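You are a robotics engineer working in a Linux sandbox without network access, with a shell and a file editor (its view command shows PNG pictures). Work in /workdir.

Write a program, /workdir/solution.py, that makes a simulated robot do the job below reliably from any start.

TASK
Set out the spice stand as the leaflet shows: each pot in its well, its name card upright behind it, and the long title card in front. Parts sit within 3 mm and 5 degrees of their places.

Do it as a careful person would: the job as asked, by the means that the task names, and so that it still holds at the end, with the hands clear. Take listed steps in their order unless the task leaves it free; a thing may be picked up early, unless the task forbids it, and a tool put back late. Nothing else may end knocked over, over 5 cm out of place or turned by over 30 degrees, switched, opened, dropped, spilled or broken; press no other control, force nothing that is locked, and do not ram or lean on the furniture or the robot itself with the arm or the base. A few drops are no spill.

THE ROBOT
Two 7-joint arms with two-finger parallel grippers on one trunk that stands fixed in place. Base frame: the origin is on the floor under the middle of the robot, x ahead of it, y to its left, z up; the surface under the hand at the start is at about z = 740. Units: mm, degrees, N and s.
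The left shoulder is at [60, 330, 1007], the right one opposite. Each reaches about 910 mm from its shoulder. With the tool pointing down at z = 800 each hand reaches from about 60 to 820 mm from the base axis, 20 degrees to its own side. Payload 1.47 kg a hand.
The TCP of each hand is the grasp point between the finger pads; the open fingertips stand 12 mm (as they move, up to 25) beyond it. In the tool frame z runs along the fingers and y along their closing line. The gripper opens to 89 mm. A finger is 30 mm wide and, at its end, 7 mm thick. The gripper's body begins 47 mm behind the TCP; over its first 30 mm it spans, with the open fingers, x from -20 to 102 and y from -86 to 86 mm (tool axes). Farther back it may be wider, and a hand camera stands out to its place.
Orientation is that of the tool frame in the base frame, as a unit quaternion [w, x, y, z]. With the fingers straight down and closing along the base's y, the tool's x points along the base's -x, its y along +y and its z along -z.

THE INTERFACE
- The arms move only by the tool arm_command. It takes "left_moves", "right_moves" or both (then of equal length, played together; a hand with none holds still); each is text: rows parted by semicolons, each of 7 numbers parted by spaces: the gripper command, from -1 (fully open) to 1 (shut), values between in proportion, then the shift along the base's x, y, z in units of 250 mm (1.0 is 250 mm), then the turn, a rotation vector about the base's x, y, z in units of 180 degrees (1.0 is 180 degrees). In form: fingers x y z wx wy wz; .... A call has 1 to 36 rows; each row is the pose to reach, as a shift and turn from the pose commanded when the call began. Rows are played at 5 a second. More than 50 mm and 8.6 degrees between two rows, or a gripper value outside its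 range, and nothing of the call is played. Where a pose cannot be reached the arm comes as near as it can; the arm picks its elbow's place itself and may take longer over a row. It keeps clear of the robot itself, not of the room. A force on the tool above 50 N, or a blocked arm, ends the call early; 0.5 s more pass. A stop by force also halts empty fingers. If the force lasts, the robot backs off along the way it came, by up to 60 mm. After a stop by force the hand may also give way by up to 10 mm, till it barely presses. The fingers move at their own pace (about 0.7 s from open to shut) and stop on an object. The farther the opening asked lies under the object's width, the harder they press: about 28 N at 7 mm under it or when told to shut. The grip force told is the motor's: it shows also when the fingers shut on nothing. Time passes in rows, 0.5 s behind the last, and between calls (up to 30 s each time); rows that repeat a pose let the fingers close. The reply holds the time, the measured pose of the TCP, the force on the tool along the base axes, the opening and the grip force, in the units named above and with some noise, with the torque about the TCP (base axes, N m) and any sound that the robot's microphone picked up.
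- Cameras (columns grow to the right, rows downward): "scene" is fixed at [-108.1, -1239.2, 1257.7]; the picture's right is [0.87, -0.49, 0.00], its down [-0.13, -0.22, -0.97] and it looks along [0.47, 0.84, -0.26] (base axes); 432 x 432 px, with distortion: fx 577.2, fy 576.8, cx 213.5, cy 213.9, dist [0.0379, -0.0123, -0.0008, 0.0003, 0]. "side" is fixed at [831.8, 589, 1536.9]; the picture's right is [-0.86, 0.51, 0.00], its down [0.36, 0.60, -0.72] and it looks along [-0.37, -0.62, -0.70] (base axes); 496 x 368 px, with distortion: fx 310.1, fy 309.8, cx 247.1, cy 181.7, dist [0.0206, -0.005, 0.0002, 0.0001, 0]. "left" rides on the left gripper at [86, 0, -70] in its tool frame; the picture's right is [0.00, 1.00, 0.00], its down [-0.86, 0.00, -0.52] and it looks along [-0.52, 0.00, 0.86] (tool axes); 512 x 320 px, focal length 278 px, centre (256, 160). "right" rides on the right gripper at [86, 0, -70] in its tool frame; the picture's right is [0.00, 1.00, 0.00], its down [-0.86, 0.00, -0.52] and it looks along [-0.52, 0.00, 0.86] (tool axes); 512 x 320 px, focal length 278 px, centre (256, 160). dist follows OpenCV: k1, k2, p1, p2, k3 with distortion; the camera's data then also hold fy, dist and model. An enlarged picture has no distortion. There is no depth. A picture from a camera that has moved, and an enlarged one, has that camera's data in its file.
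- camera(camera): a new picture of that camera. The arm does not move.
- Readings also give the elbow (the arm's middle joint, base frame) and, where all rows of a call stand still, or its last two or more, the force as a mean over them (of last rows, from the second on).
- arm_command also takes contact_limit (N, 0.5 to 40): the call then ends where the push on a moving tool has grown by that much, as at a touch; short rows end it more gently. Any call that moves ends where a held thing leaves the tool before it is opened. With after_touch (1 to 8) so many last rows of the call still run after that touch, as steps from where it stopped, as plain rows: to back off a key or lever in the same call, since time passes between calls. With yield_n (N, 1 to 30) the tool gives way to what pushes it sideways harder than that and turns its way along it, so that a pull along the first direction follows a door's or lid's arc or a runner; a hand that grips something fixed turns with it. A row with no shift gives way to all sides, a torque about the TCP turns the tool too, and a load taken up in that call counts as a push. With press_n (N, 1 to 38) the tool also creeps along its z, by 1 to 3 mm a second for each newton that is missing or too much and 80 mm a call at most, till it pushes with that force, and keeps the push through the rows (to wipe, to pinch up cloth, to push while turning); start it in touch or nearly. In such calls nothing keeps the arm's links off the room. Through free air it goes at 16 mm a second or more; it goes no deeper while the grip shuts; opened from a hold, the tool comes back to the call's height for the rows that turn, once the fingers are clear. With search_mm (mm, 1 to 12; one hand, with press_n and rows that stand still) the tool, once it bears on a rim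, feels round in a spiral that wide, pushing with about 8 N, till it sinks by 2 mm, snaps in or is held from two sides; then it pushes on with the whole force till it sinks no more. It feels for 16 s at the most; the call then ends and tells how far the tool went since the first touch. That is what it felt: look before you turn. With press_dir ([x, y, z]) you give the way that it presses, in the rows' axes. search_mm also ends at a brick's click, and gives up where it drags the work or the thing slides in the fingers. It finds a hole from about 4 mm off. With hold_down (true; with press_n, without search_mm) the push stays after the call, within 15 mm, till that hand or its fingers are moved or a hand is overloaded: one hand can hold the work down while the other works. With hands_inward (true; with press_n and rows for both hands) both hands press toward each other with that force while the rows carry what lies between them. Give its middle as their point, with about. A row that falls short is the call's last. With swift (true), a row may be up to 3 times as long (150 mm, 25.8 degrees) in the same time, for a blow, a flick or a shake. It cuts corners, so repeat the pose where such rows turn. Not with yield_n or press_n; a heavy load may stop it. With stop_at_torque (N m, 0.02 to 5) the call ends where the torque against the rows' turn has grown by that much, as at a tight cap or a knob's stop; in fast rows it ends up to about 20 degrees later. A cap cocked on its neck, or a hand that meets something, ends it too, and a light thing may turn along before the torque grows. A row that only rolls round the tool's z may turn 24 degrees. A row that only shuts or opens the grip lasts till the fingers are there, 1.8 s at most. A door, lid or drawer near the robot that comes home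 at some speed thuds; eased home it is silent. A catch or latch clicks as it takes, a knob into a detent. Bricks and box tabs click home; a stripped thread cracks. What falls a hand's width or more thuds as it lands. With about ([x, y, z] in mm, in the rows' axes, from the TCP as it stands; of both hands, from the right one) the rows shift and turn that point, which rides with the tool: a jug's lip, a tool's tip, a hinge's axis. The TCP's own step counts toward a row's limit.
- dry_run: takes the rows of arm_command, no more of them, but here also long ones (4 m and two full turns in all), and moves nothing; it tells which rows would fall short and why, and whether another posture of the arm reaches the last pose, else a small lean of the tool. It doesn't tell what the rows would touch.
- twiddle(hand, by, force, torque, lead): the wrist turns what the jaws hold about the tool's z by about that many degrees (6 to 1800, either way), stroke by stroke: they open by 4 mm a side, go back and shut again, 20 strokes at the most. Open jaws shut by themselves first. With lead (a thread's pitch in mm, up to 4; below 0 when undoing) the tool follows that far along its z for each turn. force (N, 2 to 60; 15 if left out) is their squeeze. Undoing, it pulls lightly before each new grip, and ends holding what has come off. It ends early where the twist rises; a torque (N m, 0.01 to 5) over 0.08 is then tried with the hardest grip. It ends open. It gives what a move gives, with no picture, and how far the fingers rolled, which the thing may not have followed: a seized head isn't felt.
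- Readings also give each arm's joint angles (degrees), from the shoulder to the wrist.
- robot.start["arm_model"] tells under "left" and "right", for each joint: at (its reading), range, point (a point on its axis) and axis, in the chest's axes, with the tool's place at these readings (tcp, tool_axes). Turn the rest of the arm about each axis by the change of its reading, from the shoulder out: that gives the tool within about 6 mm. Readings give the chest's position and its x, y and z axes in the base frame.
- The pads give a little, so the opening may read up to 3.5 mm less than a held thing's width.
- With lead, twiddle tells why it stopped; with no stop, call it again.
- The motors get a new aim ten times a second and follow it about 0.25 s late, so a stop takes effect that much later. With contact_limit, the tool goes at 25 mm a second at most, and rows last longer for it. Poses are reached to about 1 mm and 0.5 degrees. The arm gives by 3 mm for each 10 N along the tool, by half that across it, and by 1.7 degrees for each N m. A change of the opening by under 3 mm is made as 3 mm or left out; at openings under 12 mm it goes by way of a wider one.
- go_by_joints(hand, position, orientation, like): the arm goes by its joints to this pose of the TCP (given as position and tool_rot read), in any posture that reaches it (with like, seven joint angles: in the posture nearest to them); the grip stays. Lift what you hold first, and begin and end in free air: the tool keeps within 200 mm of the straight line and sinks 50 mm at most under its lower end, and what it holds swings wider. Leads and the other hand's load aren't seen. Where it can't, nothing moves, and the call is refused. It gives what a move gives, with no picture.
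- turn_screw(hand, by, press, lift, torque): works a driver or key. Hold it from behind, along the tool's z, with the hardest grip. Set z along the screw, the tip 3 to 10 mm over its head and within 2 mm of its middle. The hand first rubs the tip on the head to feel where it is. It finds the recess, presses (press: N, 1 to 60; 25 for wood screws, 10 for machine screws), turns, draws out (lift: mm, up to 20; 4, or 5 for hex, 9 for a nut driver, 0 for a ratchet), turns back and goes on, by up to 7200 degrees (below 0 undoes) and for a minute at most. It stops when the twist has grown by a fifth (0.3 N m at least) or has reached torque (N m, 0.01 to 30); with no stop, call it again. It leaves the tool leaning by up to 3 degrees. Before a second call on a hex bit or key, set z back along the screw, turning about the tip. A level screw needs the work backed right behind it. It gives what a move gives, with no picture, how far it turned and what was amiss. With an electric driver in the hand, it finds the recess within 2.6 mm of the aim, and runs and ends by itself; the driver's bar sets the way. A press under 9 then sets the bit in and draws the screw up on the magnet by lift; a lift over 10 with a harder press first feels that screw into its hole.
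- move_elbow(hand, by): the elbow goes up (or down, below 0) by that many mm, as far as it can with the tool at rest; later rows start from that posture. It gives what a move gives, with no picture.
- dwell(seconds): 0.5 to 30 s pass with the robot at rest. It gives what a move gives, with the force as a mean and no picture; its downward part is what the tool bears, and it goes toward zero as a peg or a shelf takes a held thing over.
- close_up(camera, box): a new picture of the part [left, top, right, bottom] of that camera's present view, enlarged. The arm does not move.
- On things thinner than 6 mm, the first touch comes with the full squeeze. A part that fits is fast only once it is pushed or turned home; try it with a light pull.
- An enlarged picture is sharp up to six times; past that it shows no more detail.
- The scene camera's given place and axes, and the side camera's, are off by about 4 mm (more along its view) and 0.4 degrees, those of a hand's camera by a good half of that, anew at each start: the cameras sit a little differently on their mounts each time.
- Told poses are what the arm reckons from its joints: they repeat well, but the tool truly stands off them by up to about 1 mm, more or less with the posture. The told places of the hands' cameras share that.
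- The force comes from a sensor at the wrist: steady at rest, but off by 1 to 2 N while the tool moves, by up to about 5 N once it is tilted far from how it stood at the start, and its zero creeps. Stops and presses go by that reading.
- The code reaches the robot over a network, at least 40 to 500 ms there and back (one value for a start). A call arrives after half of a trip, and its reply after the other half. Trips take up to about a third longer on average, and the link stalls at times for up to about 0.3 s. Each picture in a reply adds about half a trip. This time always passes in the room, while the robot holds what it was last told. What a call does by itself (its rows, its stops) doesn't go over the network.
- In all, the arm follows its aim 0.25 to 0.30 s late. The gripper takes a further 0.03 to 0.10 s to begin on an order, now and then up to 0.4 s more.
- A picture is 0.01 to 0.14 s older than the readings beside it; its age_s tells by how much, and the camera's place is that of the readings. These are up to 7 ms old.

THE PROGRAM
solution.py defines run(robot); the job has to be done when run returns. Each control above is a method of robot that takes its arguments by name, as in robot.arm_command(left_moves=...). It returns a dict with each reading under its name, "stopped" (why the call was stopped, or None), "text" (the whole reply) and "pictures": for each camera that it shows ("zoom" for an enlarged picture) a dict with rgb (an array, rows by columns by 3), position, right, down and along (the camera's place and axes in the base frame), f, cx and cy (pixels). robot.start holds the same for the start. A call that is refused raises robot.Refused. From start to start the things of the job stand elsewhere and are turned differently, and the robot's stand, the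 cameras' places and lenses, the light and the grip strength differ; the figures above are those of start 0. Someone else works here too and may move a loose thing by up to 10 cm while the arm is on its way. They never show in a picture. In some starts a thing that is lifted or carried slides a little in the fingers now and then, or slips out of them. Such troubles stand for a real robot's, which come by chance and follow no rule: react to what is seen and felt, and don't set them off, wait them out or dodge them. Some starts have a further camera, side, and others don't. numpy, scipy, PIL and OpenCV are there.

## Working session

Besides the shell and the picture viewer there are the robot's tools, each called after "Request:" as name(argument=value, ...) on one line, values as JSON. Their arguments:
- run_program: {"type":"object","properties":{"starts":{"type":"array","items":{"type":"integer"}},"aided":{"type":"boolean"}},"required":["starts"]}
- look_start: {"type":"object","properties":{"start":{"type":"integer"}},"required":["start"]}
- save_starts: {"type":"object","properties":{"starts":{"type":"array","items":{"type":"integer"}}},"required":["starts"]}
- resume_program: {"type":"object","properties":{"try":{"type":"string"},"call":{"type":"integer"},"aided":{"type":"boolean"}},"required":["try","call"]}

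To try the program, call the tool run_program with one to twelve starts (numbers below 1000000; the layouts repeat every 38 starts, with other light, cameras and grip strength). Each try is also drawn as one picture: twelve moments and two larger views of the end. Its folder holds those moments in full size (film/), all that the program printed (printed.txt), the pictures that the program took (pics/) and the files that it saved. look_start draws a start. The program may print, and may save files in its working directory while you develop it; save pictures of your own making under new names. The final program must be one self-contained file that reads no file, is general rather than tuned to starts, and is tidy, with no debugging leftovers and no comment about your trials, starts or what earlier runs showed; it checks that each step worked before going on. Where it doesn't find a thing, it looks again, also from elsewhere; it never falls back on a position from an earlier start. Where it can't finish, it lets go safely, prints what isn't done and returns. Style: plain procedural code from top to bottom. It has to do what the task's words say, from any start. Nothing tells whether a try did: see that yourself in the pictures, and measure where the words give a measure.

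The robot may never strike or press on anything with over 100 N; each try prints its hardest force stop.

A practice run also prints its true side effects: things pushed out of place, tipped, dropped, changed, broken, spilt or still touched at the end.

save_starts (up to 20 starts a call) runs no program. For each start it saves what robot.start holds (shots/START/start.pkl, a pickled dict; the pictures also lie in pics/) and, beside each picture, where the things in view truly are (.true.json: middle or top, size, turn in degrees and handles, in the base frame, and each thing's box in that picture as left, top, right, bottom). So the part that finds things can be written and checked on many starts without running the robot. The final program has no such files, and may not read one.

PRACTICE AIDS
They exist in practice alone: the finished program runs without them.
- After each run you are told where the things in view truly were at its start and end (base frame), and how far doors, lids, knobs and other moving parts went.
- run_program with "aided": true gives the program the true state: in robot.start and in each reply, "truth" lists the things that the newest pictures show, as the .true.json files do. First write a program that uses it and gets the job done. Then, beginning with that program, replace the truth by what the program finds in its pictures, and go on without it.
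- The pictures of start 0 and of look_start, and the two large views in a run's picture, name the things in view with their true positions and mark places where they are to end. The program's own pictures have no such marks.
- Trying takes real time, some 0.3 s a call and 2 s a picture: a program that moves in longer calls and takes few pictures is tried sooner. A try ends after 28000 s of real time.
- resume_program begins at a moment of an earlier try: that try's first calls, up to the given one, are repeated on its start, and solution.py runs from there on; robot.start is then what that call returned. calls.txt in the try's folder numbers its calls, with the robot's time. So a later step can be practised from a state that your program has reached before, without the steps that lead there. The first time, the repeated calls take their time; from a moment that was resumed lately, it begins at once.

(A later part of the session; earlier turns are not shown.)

```bash
cd /workdir && cat src/b_vision.py
```

```text
# ------------------------------------------------------------------- vision

FLAT = (9, 9, 0, 0, 0, 5)  # spreads for a thing that stands on the table
UPRIGHT = (9, 9, 0, 0, 0, 0)  # the same for a round one
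TUMBLED = (12, 12, 12, 15, 15, 0)  # for a round one that may lie in any way
STREWN = (12, 12, 12, 15, 15, 15)  # the same for a card
OVERTURNED = at(z=POT_HEIGHT, rx=180)
SURE = 0.62  # the least agreement at which a thing counts as seen
ALIKE = 0.12  # the most that a colour may be in doubt


def make_view(picture, hand, hands):
    """A picture with its camera's pose; hands are the boxes that may block it."""
    u, _, v = np.linalg.svd(np.array([picture["right"], picture["down"], picture["along"]]).T)
    pose = at(*picture["position"])
    pose[:3, :3] = u @ v
    image = cv2.GaussianBlur(np.log(np.asarray(picture["rgb"], np.float32) + 25), (0, 0), 0.8)
    return {"hand": hand, "pose": pose, "image": image, "hands": hands, "f": picture["f"],
            "centre": np.array([picture["cx"], picture["cy"]]), "size": np.array(image.shape[1::-1])}


def camera_pose(view):
    return view["pose"] @ MOUNT[view["hand"]]


def pixels(view, camera, points):
    local = (points - camera[:3, 3]) @ camera[:3, :3]
    return local[..., :2] / local[..., 2:].clip(1) * view["f"] + view["centre"]


def sample(view, spots):
    spots = (spots - 0.5).clip(-9, 9999).astype(np.float32)
    return cv2.remap(view["image"], spots[..., 0], spots[..., 1], cv2.INTER_LINEAR,
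                     borderMode=cv2.BORDER_REPLICATE)


def in_sight(view, name, pose, points):
    """Which of a thing's points (in its own frame) the view shows."""
    camera = camera_pose(view)
    points, eye = placed(pose, points), camera[:3, 3]
    spots = pixels(view, camera, points)
    seen = (spots > 4).all(1) & (spots < view["size"] - 4).all(1)
    toward = (eye - points) / norm(eye - points, axis=1)[:, None]
    own = [(pose @ box, half) for box, half in BOXES[name]]
    seen &= ~hidden(points + toward * (4.5 if name == "stand" else 0.3), eye, own, -0.05)
    return seen & ~hidden(points + toward * 3, eye, things(name) + view["hands"], 0.8)


def outline(view, name, pose):
    """The thing's edges that the view shows; for a pot, with the two flanks of its wall."""
    edges = EDGES[name]
    if name in POTS:
        eye = placed(inv(pose), camera_pose(view)[:3, 3])
        span = np.degrees(np.arccos(POT_RADIUS / max(POT_RADIUS, norm(eye[:2]))))
        flank = line((POT_RADIUS, 0, 2), (POT_RADIUS, 0, POT_HEIGHT - 1), 4 / max(0.01, norm(eye[:2]) / norm(eye)))
        edges = np.vstack([edges] + [placed_edges(at(rz=heading(eye) + turn), flank) for turn in (-span, span)])
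    return edges[in_sight(view, name, pose, edges[:, :3])]


def projected(view, camera, pose, edges):
    """Where edge samples fall in the picture, and their normals there."""
    edges = placed_edges(pose, edges)
    spots = pixels(view, camera, edges[:, :3])
    along = pixels(view, camera, edges[:, :3] + 0.1 * edges[:, 3:]) - spots
    return spots, along[:, ::-1] * (1, -1) / (norm(along, axis=1)[:, None] + 1e-9)


def nearest_edges(view, spots, normals, radius):
    """The offset along each normal to a near, clear edge, and that edge's strength."""
    steps = np.arange(-radius - 1.5, radius + 1.51, 0.5)
    across = spots[:, None] + steps[:, None] * normals[:, None]
    along = normals[:, None, ::-1] * (1, -1)
    profile = sum(sample(view, across + k * along) for k in (-1.5, 0, 1.5)) / 3
    slope = norm(profile[:, 2:] - profile[:, :-2], axis=2)
    before, here, after, steps = slope[:, :-2], slope[:, 1:-1], slope[:, 2:], steps[2:-2]
    merit = (here >= before) * (here > after) * here.clip(0, 0.15) * np.exp(-(steps / radius) ** 2)
    best = np.arange(len(spots)), merit.argmax(1)
    curve = np.minimum(before - 2 * here + after, -1e-9)[best]
    offset = steps[best[1]] + (0.25 * (before - after)[best] / curve).clip(-0.5, 0.5)
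    return offset, here[best] * (merit[best] > 0)


def agreement(view, camera, pose, edges):
    """How well the picture bears out these edges: near 0 by chance, at most 1."""
    spots, normals = projected(view, camera, pose, edges)
    steps = 0.7 * np.stack([normals, normals[:, ::-1] * (1, -1)], 1)
    change = ((sample(view, spots[:, None] + steps) - sample(view, spots[:, None] - steps)) ** 2).sum(2)
    return float(np.mean((change[:, 0] - change[:, 1]) / (change.sum(1) + 0.04 ** 2)))


def fit(view, name, guess, spreads, play=2.5):
    """The thing's pose fitted to the picture's edges, and its agreement.

    spreads tell how far the guess may be off along and about its own axes.
    """
    camera, free = camera_pose(view), np.flatnonzero(spreads)
    prior, values = np.array(spreads, float)[free] ** -2, np.zeros(6)
    for stage, share in enumerate((1, 0.8, 0.6, 0.4, 0.25, 0, 0)):
        pose = guess @ at(*values)
        if stage in (0, 3):
            edges = outline(view, name, pose)
        if len(edges) < 20:
            return guess, 0.0
        radius = max(2.0, share * play * view["f"] / norm(pose[:3, 3] - camera[:3, 3]))
        spots, normals = projected(view, camera, pose, edges)
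        offsets, strengths = nearest_edges(view, spots, normals, radius)
        weights = (strengths / 0.1).clip(0, 1) * (strengths > 0.015)
        nudged = [pixels(view, camera, placed(guess @ at(*(values + 1e-3 * unit)), edges[:, :3]))
                  for unit in np.eye(6)[free]]
        slopes, step = ((np.array(nudged) - spots) * normals).sum(2) / 1e-3, np.zeros(len(free))
        for _ in range(6):
            weighted = slopes * weights / (1 + ((step @ slopes - offsets) / (radius / 4)) ** 2)
            step = np.linalg.solve(weighted @ slopes.T + np.diag(prior), weighted @ offsets - prior * values[free])
        values[free] += step
    return guess @ at(*values), agreement(view, camera, guess @ at(*values), edges)


def sweep(view, pose, edges, reach, turns, count=1, cell=1.5):
    """The best matches of the edges when slid in the pose's x-y plane and turned about its z."""
    size = cv2.getOptimalDFTSize(int(2 * (reach + norm(edges[:, :2], axis=1).max()) / cell) + 8)
    x, y = np.meshgrid(*[(np.arange(size) - size // 2) * cell] * 2)
    levels, fields = np.round(edges[:, 2], 1), {}
    for z in np.unique(levels):
        spots = pixels(view, camera_pose(view), placed(pose, np.stack([x, y, z + 0 * x], -1)))
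        plan = cv2.GaussianBlur(sample(view, spots), (0, 0), 0.7)
        down, across = np.gradient(plan, axis=(0, 1))
        field = ((across + 1j * down) ** 2).sum(2)
        inside = (spots > 3).all(2) & (spots < view["size"] - 3).all(2)
        fields[z] = np.fft.fft2((inside * field / (np.abs(field) + 0.025 ** 2)).astype(np.complex64))
    best, best_turn = np.full(x.shape, -np.inf), np.zeros(x.shape)
    for turn in turns:
        turned, total = placed_edges(at(rz=turn), edges), 0
        cells = np.round(turned[:, :2] / cell).astype(int)
        for z, field in fields.items():
            stamp, on = np.zeros(x.shape, np.complex64), levels == z
            np.add.at(stamp, (cells[on, 1], cells[on, 0]), -(turned[on, 3] + 1j * turned[on, 4]) ** 2)
            total = total + field * np.fft.fft2(stamp).conj()
        score = np.fft.ifft2(total).real
        best_turn[score > best] = turn
        best = np.maximum(best, score)
    best[np.hypot(x, y) > reach] = -np.inf
    found = []
    for _ in range(count):
        peak = np.unravel_index(best.argmax(), best.shape)
        found.append(pose @ at(x[peak], y[peak], rz=best_turn[peak]))
        best[np.hypot(x - x[peak], y - y[peak]) < min(12, reach / 4)] = -np.inf
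    return found


def best_fit(view, name, guesses, spreads, play=2.5):
    return max((fit(view, name, guess, spreads, play) for guess in guesses), key=lambda result: result[1])


def fit_in_slot(view, name, slot):
    """A card that stands in this slot, upright or leaning, and its agreement."""
    return best_fit(view, name, [slot @ at(rx=lean) for lean in (0, -6, 6)], (1.2, 0.5, 0.7, 1.5, 0.7, 0.2))


def fit_askew(view, name, guess):
    """A card that may have slid and turned in its own plane from this pose, and its agreement."""
    face = MIDDLE[name] @ at(rx=90)
    slid = sweep(view, guess @ face, placed_edges(inv(face), EDGES[name]), 25, np.arange(-30, 31, 1.5), 2, 1)
    fits = [fit(view, name, pose @ inv(face), (5, 0.05, 5, 0.02, 5, 0.02)) for pose in [guess @ face] + slid]
    return max(fits, key=lambda result: result[1] - norm((result[0] - guess)[:3, 3]) / 150)


def fit_in_well(view, name, well):
    """A pot that stands in this well, upright or jammed askew, and its agreement."""
    askew = [well @ at(z=4, rz=turn) @ MIDDLE[name] @ at(ry=18) @ inv(MIDDLE[name]) for turn in range(0, 360, 45)]
    fits = [fit(view, name, well, (2, 2, 1, 1, 1, 0), 3), best_fit(view, name, askew, (3, 3, 2, 4, 4, 0), 3)]
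    return max(fits, key=lambda result: result[1])


def stood_up(pose):
    """The pose that a part has once it leans neither forward nor back."""
    level = np.cross((0, 1, 0), pose[2, :3])
    return pose @ at(0, 0, 0, *-np.degrees(np.arcsin(pose[2, 1])) * level / norm(level))


def leans(pose):
    return abs(pose[2, 1]) > np.sin(np.radians(2.2))


def colour_misfits(seen):
    """How far these shades are from each of the known colours."""
    differences = seen[..., None, :] - np.log(np.add(list(COLOURS.values()), 25))
    return norm(differences - 0.8 * differences.mean(-1, keepdims=True), axis=-1)


def colour_excess(name, seen):
    """How much worse these shades suit a part's colour than the one that suits them best."""
    misfits = colour_misfits(seen)
    return misfits[..., list(COLOURS).index(name.split()[0])] - misfits.min(-1)


def shades(view, pose, points):
    return sample(view, pixels(view, camera_pose(view), placed(pose, points))[None])[0]


def plain_border(name, margin):
    """Points on a card's faces, this far inside its edges."""
    length, height = CARD_SIZE[name]
    return EDGES[name][:, :3] * (1 - 2 * margin / length, 1, 1 - 2 * margin / height) + (0, 0, margin)


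def colour_doubt(view, name, pose):
    """How far the picture's colour at this pose is from the part's; 1 where it is unseen."""
    if name in POTS:
        points = np.vstack([circle(0, 0, POT_HEIGHT, 20.7), circle(0, 0, 28, POT_RADIUS)])[:, :3]
    else:
        points = np.vstack([plain_border(name, margin) for margin in (3.5, 8)])
    points = points[in_sight(view, name, pose, points)]
    return colour_excess(name, np.median(shades(view, pose, points), axis=0)) if len(points) >= 10 else 1


def blobs(view, name, around, reach, count):
    """Points, level with a given one, before what has a pot's size and this one's colour."""
    camera = camera_pose(view)
    x, y = (grid.ravel() for grid in np.meshgrid(*[np.arange(-reach, reach + 1, 4)] * 2))
    centres = around + np.c_[x, y, 0 * x]
    across = np.cross(centres - camera[:3, 3], camera[:3, 0])
    axes = np.stack([across, np.cross(centres - camera[:3, 3], across)], 1)
    spokes = circle(0, 0, 0, 1, 16)[:, :2] @ (axes / norm(axes, axis=2, keepdims=True))
    spots = [pixels(view, camera, centres[:, None] + radius * spokes) for radius in (7, 13, *range(16, 35, 3))]
    rings = np.array([sample(view, ring) for ring in spots])
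    bounded = (norm(np.diff(rings[2:], axis=0), axis=3).max(0) / 0.2).clip(0, 1).mean(1)
    misfit = colour_misfits(rings[:2])[..., list(COLOURS).index(name.split()[0])].clip(0.1, 0.5).mean((0, 2))
    score = np.where(((spots[1] > 0) & (spots[1] < view["size"])).all((1, 2)), bounded - 3 * misfit, -9)
    for _ in range(count):
        best = centres[score.argmax()]
        score[norm(centres - best, axis=1) < 30] = -9
        yield best


def pot_way_up(view, name, pose):
    """A pot's pose with its plain, shut end as the bottom, and its agreement."""
    eye = camera_pose(view)[:3, 3]
    if placed(inv(pose), eye)[2] < POT_HEIGHT / 2:
        pose = pose @ OVERTURNED
    end = np.vstack([circle(0, 0, POT_HEIGHT, radius) for radius in (4, 10, 14, 17)])[:, :3]
    seen, ray = shades(view, pose, end).mean(1), placed(pose, (0, 0, POT_HEIGHT)) - eye
    if np.median(np.abs(seen - end @ np.linalg.lstsq(end, seen, rcond=None)[0])) < 0.03:
        pose = pose @ OVERTURNED
    return best_fit(view, name, [at(*share * ray) @ pose for share in (0, -0.06, -0.12, 0.06, 0.12)], TUMBLED)


def fit_tumbled(view, name, centre):
    """A pot in any attitude about this point, and its agreement."""
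    eye, guesses = camera_pose(view)[:3, 3], []
    x, y, z = eye - centre
    facing = at(*eye, rz=heading((x, y))) @ at(ry=heading((z, np.hypot(x, y))))
    for distance, tilt in itertools.product(norm(eye - centre) + np.arange(-44, 45, 22), range(6, 180, 12)):
        plane, attitude = facing @ at(z=-distance), at(ry=tilt) @ inv(MIDDLE[name])
        edges = placed_edges(attitude, outline(view, name, plane @ attitude))
        edges[:, :2] *= distance / (distance - edges[:, 2:3])
        edges[:, 2::3] = 0
        if len(edges):
            guesses += [pose @ attitude for pose in sweep(view, plane, edges, 26, range(0, 360, 10), 1, 2)]
    return pot_way_up(view, name, best_fit(view, name, guesses or [at(*centre)], TUMBLED)[0])


def patches(view, name):
    """The four corners of each smooth patch of the picture that has this card's colour."""
    found, letters = [], cv2.getStructuringElement(cv2.MORPH_ELLIPSE, (int(view["f"] / 40) * 2 + 1,) * 2)
    for blur, limit in itertools.product((0.01, 1.5), (0.007, 0.012, 0.02, 0.035, 0.06, 0.12, 9)):
        image = cv2.GaussianBlur(view["image"], (0, 0), blur)
        mask = (colour_excess(name, image) < ALIKE) & (norm(np.gradient(image, axis=(0, 1)), axis=(0, 3)) < limit)
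        mask = cv2.morphologyEx(mask.astype(np.uint8), cv2.MORPH_OPEN, np.ones((2, 2)))
        masks = mask, cv2.morphologyEx(mask, cv2.MORPH_CLOSE, letters)
        for contour in sum((cv2.findContours(mask, cv2.RETR_LIST, cv2.CHAIN_APPROX_SIMPLE)[0] for mask in masks), ()):
            hull = cv2.convexHull(contour).astype(np.float32)
            if len(hull) < 4 or cv2.contourArea(hull) < (view["f"] / 20) ** 2:
                continue
            corners = cv2.approxPolyN(hull, 4).reshape(4, 2).astype(float) + 0.5
            outward = (corners - corners.mean(0)) * -np.sign(cv2.contourArea(contour, True))  # holes shrink
            corners += 2.5 * outward / (norm(outward, axis=1)[:, None] + 1e-9)
            if all(norm(corners[:, None] - known, axis=2).min(1).max() > 2.5 for known in found):
                found.append(corners)
    return found


def patch_poses(view, name):
    """The poses above the table in which the card would cover one of these patches."""
    face = np.array([(-0.5, 0), (0.5, 0), (0.5, 1), (-0.5, 1)]) * CARD_SIZE[name] @ np.eye(2, 3)
    for corners, first in itertools.product(patches(view, name), (0, 1)):
        rays = (np.roll(corners, first, 0) - view["centre"]) / view["f"]
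        solutions = cv2.solvePnPGeneric(face, rays, np.eye(3), None, flags=cv2.SOLVEPNP_IPPE)[1:]
        for turn, shift, error in zip(*solutions) if solutions[0] else []:
            if error[0] * norm(shift) < 6 and norm(shift) < 650:
                pose = camera_pose(view) @ at(*shift[:, 0], *np.degrees(turn[:, 0])) @ at(rx=-90)
                if -70 < centre_of(name, pose)[2] - TABLE < 150:
                    yield pose


def corners_seen(view):
    """The picture's straight edges that meet in pairs, each pair as its three end points."""
    grey = (80 * (view["image"].mean(2) - 3)).clip(0, 255).astype(np.uint8)
    for scale in (0.9, 0.5):
        found = cv2.createLineSegmentDetector(cv2.LSD_REFINE_STD, scale, 0.6, 0.7).detect(grey)[0]
        ends = np.zeros((0, 2, 2)) if found is None else found.reshape(-1, 2, 2) + 0.5
        ends = ends[norm(ends[:, 0] - ends[:, 1], axis=1) > view["f"] / 25]
        ends = np.vstack([ends, ends[:, ::-1]])
        for i, j in np.argwhere(np.triu(norm(ends[:, None, 0] - ends[:, 0], axis=2) < view["f"] / 35)):
            ways = (ends[[i, j], 1] - ends[[i, j], 0]).T
            if abs(np.linalg.det(ways)) > 0.3 * norm(ways, axis=0).prod():
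                corner = ends[i, 0] + ways[:, 0] * np.linalg.solve(ways, ends[j, 0] - ends[i, 0])[0]
                yield np.array([ends[i, 1], corner, ends[j, 1]])


def corner_poses(view, name, count=12):
    """The likeliest poses in which two sides of the card would lie along edges of the picture."""
    (length, height), camera, options = CARD_SIZE[name], camera_pose(view), []
    sides = np.array([(length / 2, 0, height), (-length / 2, 0, height), (-length / 2, 0, 0)])
    for ends, sense in itertools.product(corners_seen(view), (1, -1)):
        rays = (ends[::sense] - view["centre"]) / view["f"]
        for turn, shift in zip(*cv2.solveP3P(sides, rays, np.eye(3), None, cv2.SOLVEPNP_AP3P)[1:]):
            pose = camera @ at(*shift[:, 0], *np.degrees(turn[:, 0]))
            if 0 < shift[2, 0] < 650 and -40 < centre_of(name, pose)[2] - TABLE < 150:
                rim = EDGES[name][::3]
                in_colour = colour_excess(name, np.median(shades(view, pose, plain_border(name, 4)[::6]), axis=0))
                options.append((agreement(view, camera, pose, rim) - in_colour, pose))
    return [pose for _, pose in sorted(options, key=lambda option: -option[0])[:count]]


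def lettering(view, name, pose):
    """How much the picture's brightness varies along the lines where a card has its name."""
    length, height = CARD_SIZE[name]
    text = list(itertools.product(np.linspace(-0.3, 0.3, 30) * length, [0], np.linspace(0.62, 0.88, 10) * height))
    return np.median(np.abs(np.diff(shades(view, pose, text).mean(1).reshape(30, 10), axis=0)), axis=0).max()


def credit(view, name, pose, quality):
    """A card's agreement, less where it is hidden, off colour, blank or seen edge on, or rests on nothing."""
    ray = placed(inv(pose @ MIDDLE[name]), camera_pose(view)[:3, 3])
    border, in_slot = plain_border(name, 2), DEPTH if pose[2, 2] > 0.5 else -1
    border = border[(border[:, 1] * np.copysign(1, ray[1]) > 0) & (border[:, 2] > in_slot * (pose[2, 2] > 0.98))]
    shown = np.mean(in_sight(view, name, pose, border) & (colour_excess(name, shades(view, pose, border)) < ALIKE))
    above_slots = EDGES[name][EDGES[name][:, 2] > in_slot][::5, :3]
    sunk = -clearance(placed(pose, above_slots), things(name) + [TABLE_TOP])
    afloat = clearance(placed(pose, EDGES[name][::5, :3]), things(name) + [TABLE_TOP])
    quality *= (0.6 + 0.4 * shown) * min(1, shown / 0.6) * min(1, abs(ray[1]) / norm(ray) / 0.4)
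    quality *= 0.5 + 0.5 * min(1, lettering(view, name, pose) * norm(ray) / view["f"] / 0.03)
    return quality - max(0, max(sunk, afloat) - 1 - 4 * norm(ray) / view["f"]) / 60


def flat_poses(view, name, around, reach):
    """The poses near this point in which the card would lie flat on the table, along edges of the picture."""
    face = MIDDLE[name] @ at(rx=90)
    table = at(around[0], around[1], TABLE + CARD_THICKNESS / 2)
    edges = rectangle(0, 0, 1, *np.divide(CARD_SIZE[name], 2))
    return [pose @ inv(face) for pose in sweep(view, table, edges, reach, range(0, 180, 3), 4, 2)]


def card_way_up(view, name, pose):
    """A card's pose with its printed end as the top."""
    return max(pose, pose @ at(z=CARD_SIZE[name][1], ry=180), key=lambda way: lettering(view, name, way))


def fit_strewn(view, name, last, reach):
    """A card in any attitude anywhere in the view, above all within reach of its last pose, and its credit."""
    options = []
    guesses = [last, *flat_poses(view, name, last[:3, 3], reach), *patch_poses(view, name), *corner_poses(view, name)]
    for guess in guesses:
        pose = card_way_up(view, name, fit(view, name, guess, STREWN, 4)[0])
        pose, quality = fit(view, name, pose, STREWN)
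        options.append((pose, credit(view, name, pose, quality)))
    return max(options, key=lambda option: option[1])
```

```bash
cd /workdir && cat src/c_motion.py src/d_find.py
```

```text
# ------------------------------------------------------------------- motion

HAND_SKIN = {opening: skin(hand_boxes(opening)) for opening in (14, 60, 70)}
UNDERSIDE = {opening: underside(hand_boxes(opening)) for opening in (0, 16)}
SAG = 20  # room kept under a carried part, which may slide down in the fingers


def other(hand):
    return "left" if hand == "right" else "right"


def hand_for(name):
    return "left" if name in POTS else "right"


def nearer_hand(point):
    return "left" if point[1] > -60 else "right"


def tool(hand):
    """The measured pose of a hand's TCP."""
    w, x, y, z = ROBOT["readings"][hand + "_tool_rot"]
    pose = at(*ROBOT["readings"][hand + "_position"])
    pose[:3, :3] = Rotation.from_quat([x, y, z, w]).as_matrix()
    return pose


def width(hand):
    return ROBOT["readings"][hand + "_width"]


def solid(hand):
    return [(tool(hand) @ pose, half) for pose, half in hand_boxes(width(hand))]


def load(hand):
    return [name for name, carrier in CARRIER.items() if carrier == hand]


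def holds(hand, name):
    """Whether the part keeps the fingers apart."""
    return width(hand) > (35 if name in POTS else CARD_THICKNESS / 2)


def lose(name):
    CARRIER.pop(name, None)
    LOST[name] = POSE.pop(name, LOST.get(name))


def carry_along(carrier, old, new):
    for name in load(carrier):
        POSE[name] = new @ inv(old) @ POSE[name]


def from_shoulder(hand, pose):
    """From the shoulder to the wrist, in the base frame and in the tool's."""
    span = pose[:3, 3] - 247 * pose[:3, 2] - SHOULDER[hand]
    return span, span @ pose[:3, :3]


def slack(hand, pose):
    """How far the arm is from full stretch."""
    x, y, z = from_shoulder(hand, pose)[1]
    return 648.8 - np.hypot(z, np.hypot(x, y) - 76)


def roll(hand, pose):
    """The last joint's angle; it cannot pass 0 = 360, where the camera faces the shoulder."""
    return heading(from_shoulder(hand, pose)[1] * (-1, -1, 1)) % 360


def bend(hand, pose):
    """About how far the tool is bent off the forearm, with the elbow up."""
    x, y, z = span = from_shoulder(hand, pose)[0]
    droop = np.degrees(np.arccos(np.clip((norm(span) ** 2 + 34400) / (702 * norm(span)), -1, 1)))
    forearm = at(rz=heading((x, y))) @ at(ry=droop - heading((np.hypot(x, y), z)))
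    return np.degrees(np.arccos(np.clip(forearm[:3, 0] @ pose[:3, 2], -1, 1)))


def strain(hand, pose):
    """A cost for poses that are hard on the arm, or that bring its camera near what stands behind the work."""
    spare, turn = slack(hand, pose), 180 - abs(roll(hand, pose) - 180)
    cost = max(0, 32 - spare) ** 2 / 12 + 20 * max(0, 4 - spare) + max(0, 35 - turn) ** 2 / 10
    cost += max(0, 50 - bend(hand, pose)) ** 2 / 10
    return cost + 30 * max(0, pose[0, 0] - 0.3) * (pose[0, 3] > 520)


def eased(hand, pose):
    """The pose, leaned outward as far as is needed to reach it with ease."""
    x, y, _ = pose[:3, 3] - SHOULDER[hand]
    for lean in range(30):
        leaned = at(*pose[:3, 3], *np.array([y, -x, 0]) * lean / np.hypot(x, y)) @ at(*-pose[:3, 3]) @ pose
        if slack(hand, leaned) >= 14:
            break
    return leaned


def path(hand, start, goal, step):
    """Poses along the straight way to the goal, turning the way that the last joint allows."""
    axis = np.cross(start[:3, 2], goal[:3, 2])
    tilt = axis / (norm(axis) + 1e-12) * np.degrees(np.arctan2(norm(axis), start[:3, 2] @ goal[:3, 2]))
    twist = heading((inv(at(0, 0, 0, *tilt) @ start) @ goal)[:, 0])
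    first = roll(hand, start)
    measured = 180 + ROBOT["readings"][hand + "_joint angles"][6] * (1 if hand == "left" else -1)
    if abs(measured - first) > 330:
        first += 360 * np.sign(measured - first)
    wanted = first - roll(hand, goal) + heading(from_shoulder(hand, start)[0]) - heading(from_shoulder(hand, goal)[0])
    twist += 360 * round((wanted - twist) / 360)
    shift = goal[:3, 3] - start[:3, 3]
    count = int(np.ceil(max(1, norm(shift) / step, (abs(twist) + norm(tilt)) / min(8, step / 3))))
    return [at(*(start[:3, 3] + k * shift), *k * tilt) @ at(*-start[:3, 3]) @ start @ at(rz=k * twist)
            for k in np.arange(1, count + 1) / count]


def move(hand, *goals, opening=None, step=35, still=1, limit=None, press=None):
    """Go straight from goal to goal. With a force limit, returns whether the hand touched.

    With press, the hand bears on what is under it with that force, and follows its height.
    """
    OPENING[hand] = OPENING[hand] if opening is None else opening
    poses, fingers = [], np.clip(1 - 2 * OPENING[hand] / FULLY_OPEN, -1, 1)
    for start, goal in zip((AIM[hand],) + goals, goals):
        poses += poses[-1:] + path(hand, start, goal, step)
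    poses += (poses[-1:] or [AIM[hand]]) * still
    while poses:
        now, poses, before = poses[:30], poses[30:], tool(hand)
        rows = [np.r_[fingers, (pose - AIM[hand])[:3, 3] / 250, parts(pose @ inv(AIM[hand]))[3:] / 180]
                for pose in now]
        arguments = {hand + "_moves": ";".join(" ".join("%.6f" % value for value in row) for row in rows)}
        if limit:
            arguments["contact_limit"] = limit
        if press:
            arguments["press_n"] = press
        ROBOT["readings"] = ROBOT["robot"].arm_command(**arguments)
        carry_along(hand, before, tool(hand))
        if press:
            now, poses = ([raised(pose, (tool(hand) - now[-1])[2, 3]) for pose in rest] for rest in (now, poses))
        stopped, miss = ROBOT["readings"]["stopped"], parts(inv(now[-1]) @ tool(hand))
        for name in load(hand):
            if not holds(hand, name):
                AIM[hand] = tool(hand)
                lose(name)
                raise Trouble("the %s slipped out of the fingers" % name)
        AIM[hand] = now[-1]
        if stopped or (not limit and (norm(miss[:3]) > 1.8 or norm(miss[3:]) > 1.2)):
            AIM[hand] = tool(hand)
        elif still > 1 and not poses and not limit:  # keeps the tally of aims from drifting off
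            AIM[hand] = now[-1] @ at(*0.2 * miss)
        if stopped and limit:
            return True
        if stopped or norm(miss[:3]) > (18 if limit else 8) or norm(miss[3:]) > 4:
            AIM[hand] = tool(hand)
            raise Trouble("the %s arm was stopped: %s" % (hand, stopped or "it fell short"))
    return False


def set_fingers(hand, opening):
    move(hand, opening=opening, still=3)


def raised(pose, by):
    return at(z=by) @ pose


def backed(pose, by):
    """A hand's pose drawn back as steeply upward as it can be with each finger kept in its own plane."""
    way = np.array([0, 0, 1]) - pose[2, 1] * pose[:3, 1] if abs(pose[2, 1]) < 0.9 else -pose[:3, 2]
    return at(*by * way / norm(way)) @ pose


def travel(hand, goal, opening=None):
    """Go to the goal, over everything that stands between, and no higher than that."""
    if abs(ROBOT["readings"][hand + "_joint angles"][0]) > 100:
        park(hand)
    start, widest = AIM[hand], max(width(hand), opening or 0)
    carried = [(inv(tool(hand)) @ raised(POSE[name], -sag) @ pose, half)
               for name in load(hand) for pose, half in BOXES[name] for sag in (0, SAG)]
    points = skin(hand_boxes(widest) + carried)
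    obstacles = things(*load(hand)) + [TABLE_TOP]
    if norm(parts(inv(start) @ goal)) < 1.5 and opening in (None, OPENING[hand]):
        return
    for height in np.arange(min(start[2, 3], goal[2, 3]), 1200, 4):
        first, last = (eased(hand, raised(pose, max(0, height - pose[2, 3]))) for pose in (start, goal))
        if all(clearance(placed(pose, points), obstacles) > 9 for pose in [first] + path(hand, first, last, 15)):
            break
    if first[2, 3] > start[2, 3] + 1:
        move(hand, first, step=20, still=0)
    arrives = last[2, 3] < goal[2, 3] + 1
    move(hand, last, opening=opening, step=25 if load(hand) else 40, still=3 if arrives else 0)
    if not np.allclose(last, goal, atol=0.01):
        move(hand, goal, step=15, still=3)


def swing(hand, goal, joints):
    """Go to the goal by the joints, into the posture nearest to these angles; returns whether the arm could."""
    x, y, z, w = Rotation.from_matrix(goal[:3, :3]).as_quat().tolist()
    before = tool(hand)
    try:
        ROBOT["readings"] = ROBOT["robot"].go_by_joints(hand=hand, position=goal[:3, 3].tolist(),
                                                        orientation=[w, x, y, z], like=joints)
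    except ROBOT["robot"].Refused:
        return False
    carry_along(hand, before, tool(hand))
    AIM[hand] = goal if norm((tool(hand) - goal)[:3, 3]) < 5 else tool(hand)
    return True


def park(hand):
    """Put a hand out of the way, with its arm's joints unwound; a card is kept over the bare table."""
    side = 1 if hand == "left" else -1
    goal = at(390 if hand == "right" and load(hand) else 560, 480 * side, 1020, rz=75 * side) @ DOWN
    natural = [-17, 12, 0, 88, 0, 80, float(roll(hand, goal) - 180) * side]
    if norm((AIM[hand] - goal)[:3, 3]) < 5:
        return
    if AIM[hand][2, 3] < 950:
        move(hand, eased(hand, raised(AIM[hand], 955 - AIM[hand][2, 3])), step=20, still=0)
    if not swing(hand, goal, natural):
        move(hand, goal)
        swing(hand, goal, natural)


def viewpoint(hand, target, bearing, slant, distance):
    """A hand's pose, in easy reach, whose camera has the target in view above the fingertips."""
    pose = at(*target, rz=bearing) @ at(ry=-slant) @ at(z=distance, ry=21) @ DOWN @ at(-86, 0, 70)
    x, y, _ = target - SHOULDER[hand]
    for lean in range(0, 50, 2):
        leaned = at(*target, *np.array([y, -x, 0]) * lean / np.hypot(x, y)) @ at(*-target) @ pose
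        if slack(hand, leaned) > 30:
            break
    return leaned


def take_view(hand, point=None, span=None):
    """A new picture of a hand's camera; with a point, enlarged to span mm around it."""
    blockers = solid("left") + solid("right")
    if point is None:
        return make_view(ROBOT["robot"].camera(camera=hand)["pictures"][hand], hand, blockers)
    local = placed(inv(tool(hand) @ at(86, 0, -70) @ at(ry=-31.2) @ at(rz=90)), point)
    size = np.array([8, 5]) * int(np.clip(span * 278 / local[2] / 8, 12, 64))
    corner = (local[:2] / local[2] * 278 + (256, 160) - size / 2).clip(0, (512, 320) - size).astype(int)
    reply = ROBOT["robot"].close_up(camera=hand, box=[*corner.tolist(), *(corner + size).tolist()])
    return make_view(reply["pictures"]["zoom"], hand, blockers)


# ----------------------------------------------------------- finding things

def note(name, pose):
    """Record where a thing is, with all that rides on it."""
    carry_along(name, POSE.get(name, pose), pose)
    POSE[name] = pose


def overviews(hand, around, shifts=((0, 0), (0, 130), (0, -130), (-130, 0), (60, 0))):
    """Views of the table, first at a spot and then about it, each with the place that it shows."""
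    for dx, dy in shifts:
        park(other(hand))
        spot = at(around[0] + dx, around[1] + dy, TABLE)
        bearings = np.arange(0, 70, 5) * (1 if hand == "left" else -1)
        poses = [viewpoint(hand, spot[:3, 3], bearing, 33, 400) for bearing in bearings]
        travel(hand, next((pose for pose in poses if strain(hand, pose) < 3), poses[-1]),
               None if load(hand) else FULLY_OPEN)
        yield take_view(hand), spot


def follow(view, name, reach=10, least=SURE):
    """Find the stand or a board again near where it was; returns whether it is there."""
    guesses = [POSE[name]] + sweep(view, POSE[name], EDGES[name], reach, (-2, 0, 2))
    pose, quality = best_fit(view, name, guesses, FLAT)
    if quality > least:
        note(name, pose)
    return quality > least


def find_stand(hand, around):
    for view, spot in overviews(hand, around):
        pose, quality = best_fit(view, "stand", sweep(view, spot, EDGES["stand"], 220, range(0, 360, 2), 3, 2), FLAT)
        if quality > 0.75 or (quality > SURE and load("stand")):
            if "stand" not in POSE or norm((pose - POSE["stand"])[:2, 3]) > 15:
                ROBOT["home"] = pose
            note("stand", pose)
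            return view
    raise Trouble("the stand was not found")


def calibrate(hand, around):
    """Find the stand, and from three sides of it how the hand's camera sits on its mount."""
    side = 1 if hand == "left" else -1
    for _ in range(3):
        views = [find_stand(hand, around)]
        stand = POSE["stand"]
        for bearing in (80 * side, -95 * side):
            travel(hand, viewpoint(hand, placed(stand, (0, 0, 35)), bearing, 21, 240))
            views.append(take_view(hand))
        seen = [best_fit(view, "stand", sweep(view, stand, EDGES["stand"], 16, (-1, 0, 1), 2), (9, 9, 5, 1, 1, 3))
                for view in views]

        def misfit(values):
            truly = inv(stand @ at(values[6], values[7], rz=values[8]))
            each = [parts(truly @ view["pose"] @ at(*values[:6]) @ inv(camera_pose(view)) @ pose)
                    for view, (pose, _) in zip(views, seen)]
            return np.r_[(each / np.repeat((0.4, 0.1), 3)).ravel(), values[:6] / np.repeat((2.5, 0.22), 3)]

        result = least_squares(misfit, np.zeros(9))
        if min(quality for _, quality in seen) > SURE and np.abs(result.fun).max() < 6:
            MOUNT[hand] = at(*result.x[:6])
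            note("stand", stand @ at(result.x[6], result.x[7], rz=result.x[8]))
            return
    raise Trouble("the views of the stand do not agree")


def floor_under(pose):
    """The height at which a pot would stand at this place."""
    if "pot board" not in POSE:
        return TABLE + BOARD
    boards = [(POSE[name] @ BOXES[name][0][0], BOXES[name][0][1]) for name in ("pot board", "rack") if name in POSE]
    return TABLE + BOARD * (clearance(np.r_[pose[:2, 3], TABLE + 1], boards) < 8)


def spot_pots(view, spot, names, reach):
    """Look for these pots standing on a board or on the table; returns the poses found."""
    rim, found, poses = EDGES[POTS[0]][EDGES[POTS[0]][:, 2] > 30], [], []
    known = {name: POSE.pop(name) for name in names if name in POSE}
    for height in (TABLE + BOARD, TABLE):
        for guess in sweep(view, at(spot[0, 3], spot[1, 3], height), rim, reach, [0], 14):
            if floor_under(guess) == height and clearance(placed(guess, (0, 0, 16)), things()) > 15:
                found.append(fit(view, names[0], guess, UPRIGHT))
    for pose, quality in sorted(found, key=lambda result: -result[1]):
        if quality > SURE and all(norm(pose[:2, 3] - kept[:2, 3]) > 40 for kept in poses):
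            poses.append(pose)
    costs = np.array([[colour_doubt(view, name, pose) for pose in poses] for name in names])
    POSE.update(known)
    return {names[i]: poses[j] for i, j in zip(*linear_sum_assignment(costs)) if costs[i, j] < ALIKE}


def find_pots(around):
    """Find the pots' board and all pots that are not yet in the stand; returns those not found."""
    missing = [name for name in POTS if name not in CARRIER]
    for view, spot in overviews("left", around):
        if "pot board" not in POSE or not follow(view, "pot board", least=0.4):
            last = POSE.pop("pot board", None)
            found = spot_pots(view, spot, missing, 260)
            POSE.update(found)
            middle = at(*np.mean([pose[:2, 3] for pose in found.values()], axis=0), TABLE) if found else spot
            guesses = sweep(view, middle, EDGES["pot board"], 110, np.arange(0, 180, 1.5), 3, 2)
            pose, quality = best_fit(view, "pot board", guesses, FLAT)
            if quality > 0.4 or last is not None:
                POSE["pot board"] = pose if quality > 0.4 else last
        found = spot_pots(view, spot, missing, 260)
        POSE.update(found)
        missing = [name for name in missing if name not in found]
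        if not missing:
            break
    return missing


def rack_views(around, turns=range(-90, 90, 2)):
    """Overviews in which the rack has been found, by its rails and the top edges of the cards in it."""
    tops = [placed_edges(inv(POSE["rack"]) @ POSE[name], EDGES[name][EDGES[name][:, 2] > CARD_SIZE[name][1] - 0.1])
            for name in load("rack")]
    for view, spot in overviews("right", around):
        spot = spot @ at(rz=heading(POSE["rack"][:, 0]))
        note("rack", sweep(view, spot, np.vstack([EDGES["rack"]] + tops), 220, turns, 1, 2)[0])
        if follow(view, "rack"):
            yield view
    raise Trouble("the rack and its cards were not made out")


def find_cards(around):
    """Find the rack, and which card stands in which of its slots."""
    POSE.update(RACK_SEAT, rack=at())
    CARRIER.update(dict.fromkeys(CARDS, "rack"))
    for view in rack_views(around, range(0, 360, 2)):
        slots = [POSE.pop(name) for name in CARDS[:6]]
        costs = np.array([[colour_doubt(view, name, slot) for slot in slots] for name in CARDS[:6]])
        pairs = list(zip(*linear_sum_assignment(costs)))
        POSE.update({CARDS[i]: slots[j] for i, j in pairs})
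        if all(costs[pair] < ALIKE for pair in pairs):
            return


def free_slots(name):
    """Where a fallen card may have come to stand: its own slot, and the empty ones of the rack."""
    slots = [POSE["rack"] @ slot for card, slot in RACK_SEAT.items() if CARD_SIZE[card] == CARD_SIZE[name]]
    slots = [slot for slot in slots if all(norm((slot - POSE[card])[:3, 3]) > 20 for card in load("rack"))]
    return [("stand", POSE["stand"] @ SEAT[name])] + [("rack", slot) for slot in slots]


def fit_fallen(view, name, last):
    """A fallen part near its last pose, and how far that can be trusted."""
    if name in CARDS:
        standing = [fit_in_slot(view, name, slot) for _, slot in free_slots(name)]
        options = [(pose, 1.1 * credit(view, name, pose, quality)) for pose, quality in standing]
        return max(options + [fit_strewn(view, name, last, 100)], key=lambda option: option[1])
    pose, quality = fit_tumbled(view, name, next(blobs(view, name, centre_of(name, last), 36, 1)))
    has_room = centre_of(name, pose)[2] > TABLE + 14 and clearance(centre_of(name, pose), things()) > 0
    return pose, quality * (has_room and colour_doubt(view, name, pose) < ALIKE)


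def within_reach(name, pose):
    x, _, z = centre_of(name, pose)
    return x < 900 and -20 < z - TABLE < 130


def bears_out(view, name, pose):
    """Whether a view shows a fallen part at this very pose."""
    if name in POTS:
        fitted, quality = pot_way_up(view, name, pose)
    else:
        fitted, quality = fit(view, name, pose, (0.3,) * 6, 4)
        quality = credit(view, name, fitted, quality)
    return quality > 0.55 and norm((fitted - pose)[:3, 3]) < 5 and fitted[:3, 2] @ pose[:3, 2] > 0.98


def close_look(hand, name, pose, views):
    """A hand's pose that sees a fallen part aslant and unhidden, and from elsewhere than these views."""
    centre, options = centre_of(name, pose), []
    used = [view["pose"][:3, 3] - centre for view in views]
    for bearing, slant in itertools.product(range(-150, 151, 15), (20, 36, 50)):
        goal = viewpoint(hand, centre, bearing, slant, 240)
        eye = placed(goal, (86, 0, -70))
        ray = (eye - centre) / norm(eye - centre)
        cost = strain(hand, goal) + norm((goal - AIM[hand])[:3, 3]) / 40 + slant / 6
        cost += 50 * abs(abs(ray @ pose[:3, 2 if name in POTS else 1]) - 0.7)
        cost += 20 * sum(ray @ way > 0.93 * norm(way) for way in used)
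        cost += 40 * hidden(centre + 25 * ray, eye, things(), 12)[0]
        cost += 10 * max(0, TABLE + 125 - placed(goal, HAND_SKIN[70])[:, 2].min())
        options.append((cost, goal))
    return min(options, key=lambda option: option[0])[1]


def examine(name, pose):
    """Look closely at what may be a fallen part, till two views agree; returns its pose, or None."""
    hand, views, seen = nearer_hand(pose[:3, 3]), [], []
    span = 190 if name in POTS else 130 + 2 * max(CARD_SIZE[name])
    park(other(hand))
    while len(views) < (6 if seen else 3):
        travel(hand, close_look(hand, name, pose, views), FULLY_OPEN)
        views.append(take_view(hand, centre_of(name, pose), span))
        fitted, quality = fit_fallen(views[-1], name, pose)
        if quality > 0.5 and within_reach(name, fitted):
            seen = sorted(seen + [(quality, fitted, views[-1])], key=lambda result: -result[0])
            pose = seen[0][1]
        for quality, fitted, own in seen:
            if quality > SURE and any(bears_out(view, name, fitted) for view in views if view is not own):
                return fitted
    return None


def glimpses(name, around, shifts):
    """Poses at which the overviews show something like this part."""
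    for view, spot in overviews(hand_for(name), around, shifts):
        if name in POTS:
            found = [fit_tumbled(view, name, centre) for centre in blobs(view, name, placed(spot, (0, 0, 48)), 300, 3)]
        else:
            found = [fit_strewn(view, name, spot, 250)]
        for pose, quality in sorted(found, key=lambda result: -result[1]):
            if within_reach(name, pose) and quality > (0.5 if colour_doubt(view, name, pose) < ALIKE else 0.7):
                yield pose


def find_fallen(name):
    """Find a part wherever it has come to rest, and in whatever attitude."""
    x, y, z = LOST[name][:3, 3]
    below = [LOST[name]] if z < TABLE + 50 else [raised(LOST[name], TABLE + BOARD - z)] * (name in CARDS)
    for suspect in itertools.chain(below, glimpses(name, (x, y), [(0, 0), (0, 120), (0, -120)]),
                                   [POSE["stand"] @ at(side, 130) for side in (-74, 0, 74)],
                                   glimpses(name, (0, y), itertools.product((420, 700), (0, 260, -260)))):
        pose = examine(name, suspect)
        if pose is not None:
            return pose
    raise Trouble("the %s was not found" % name)
```

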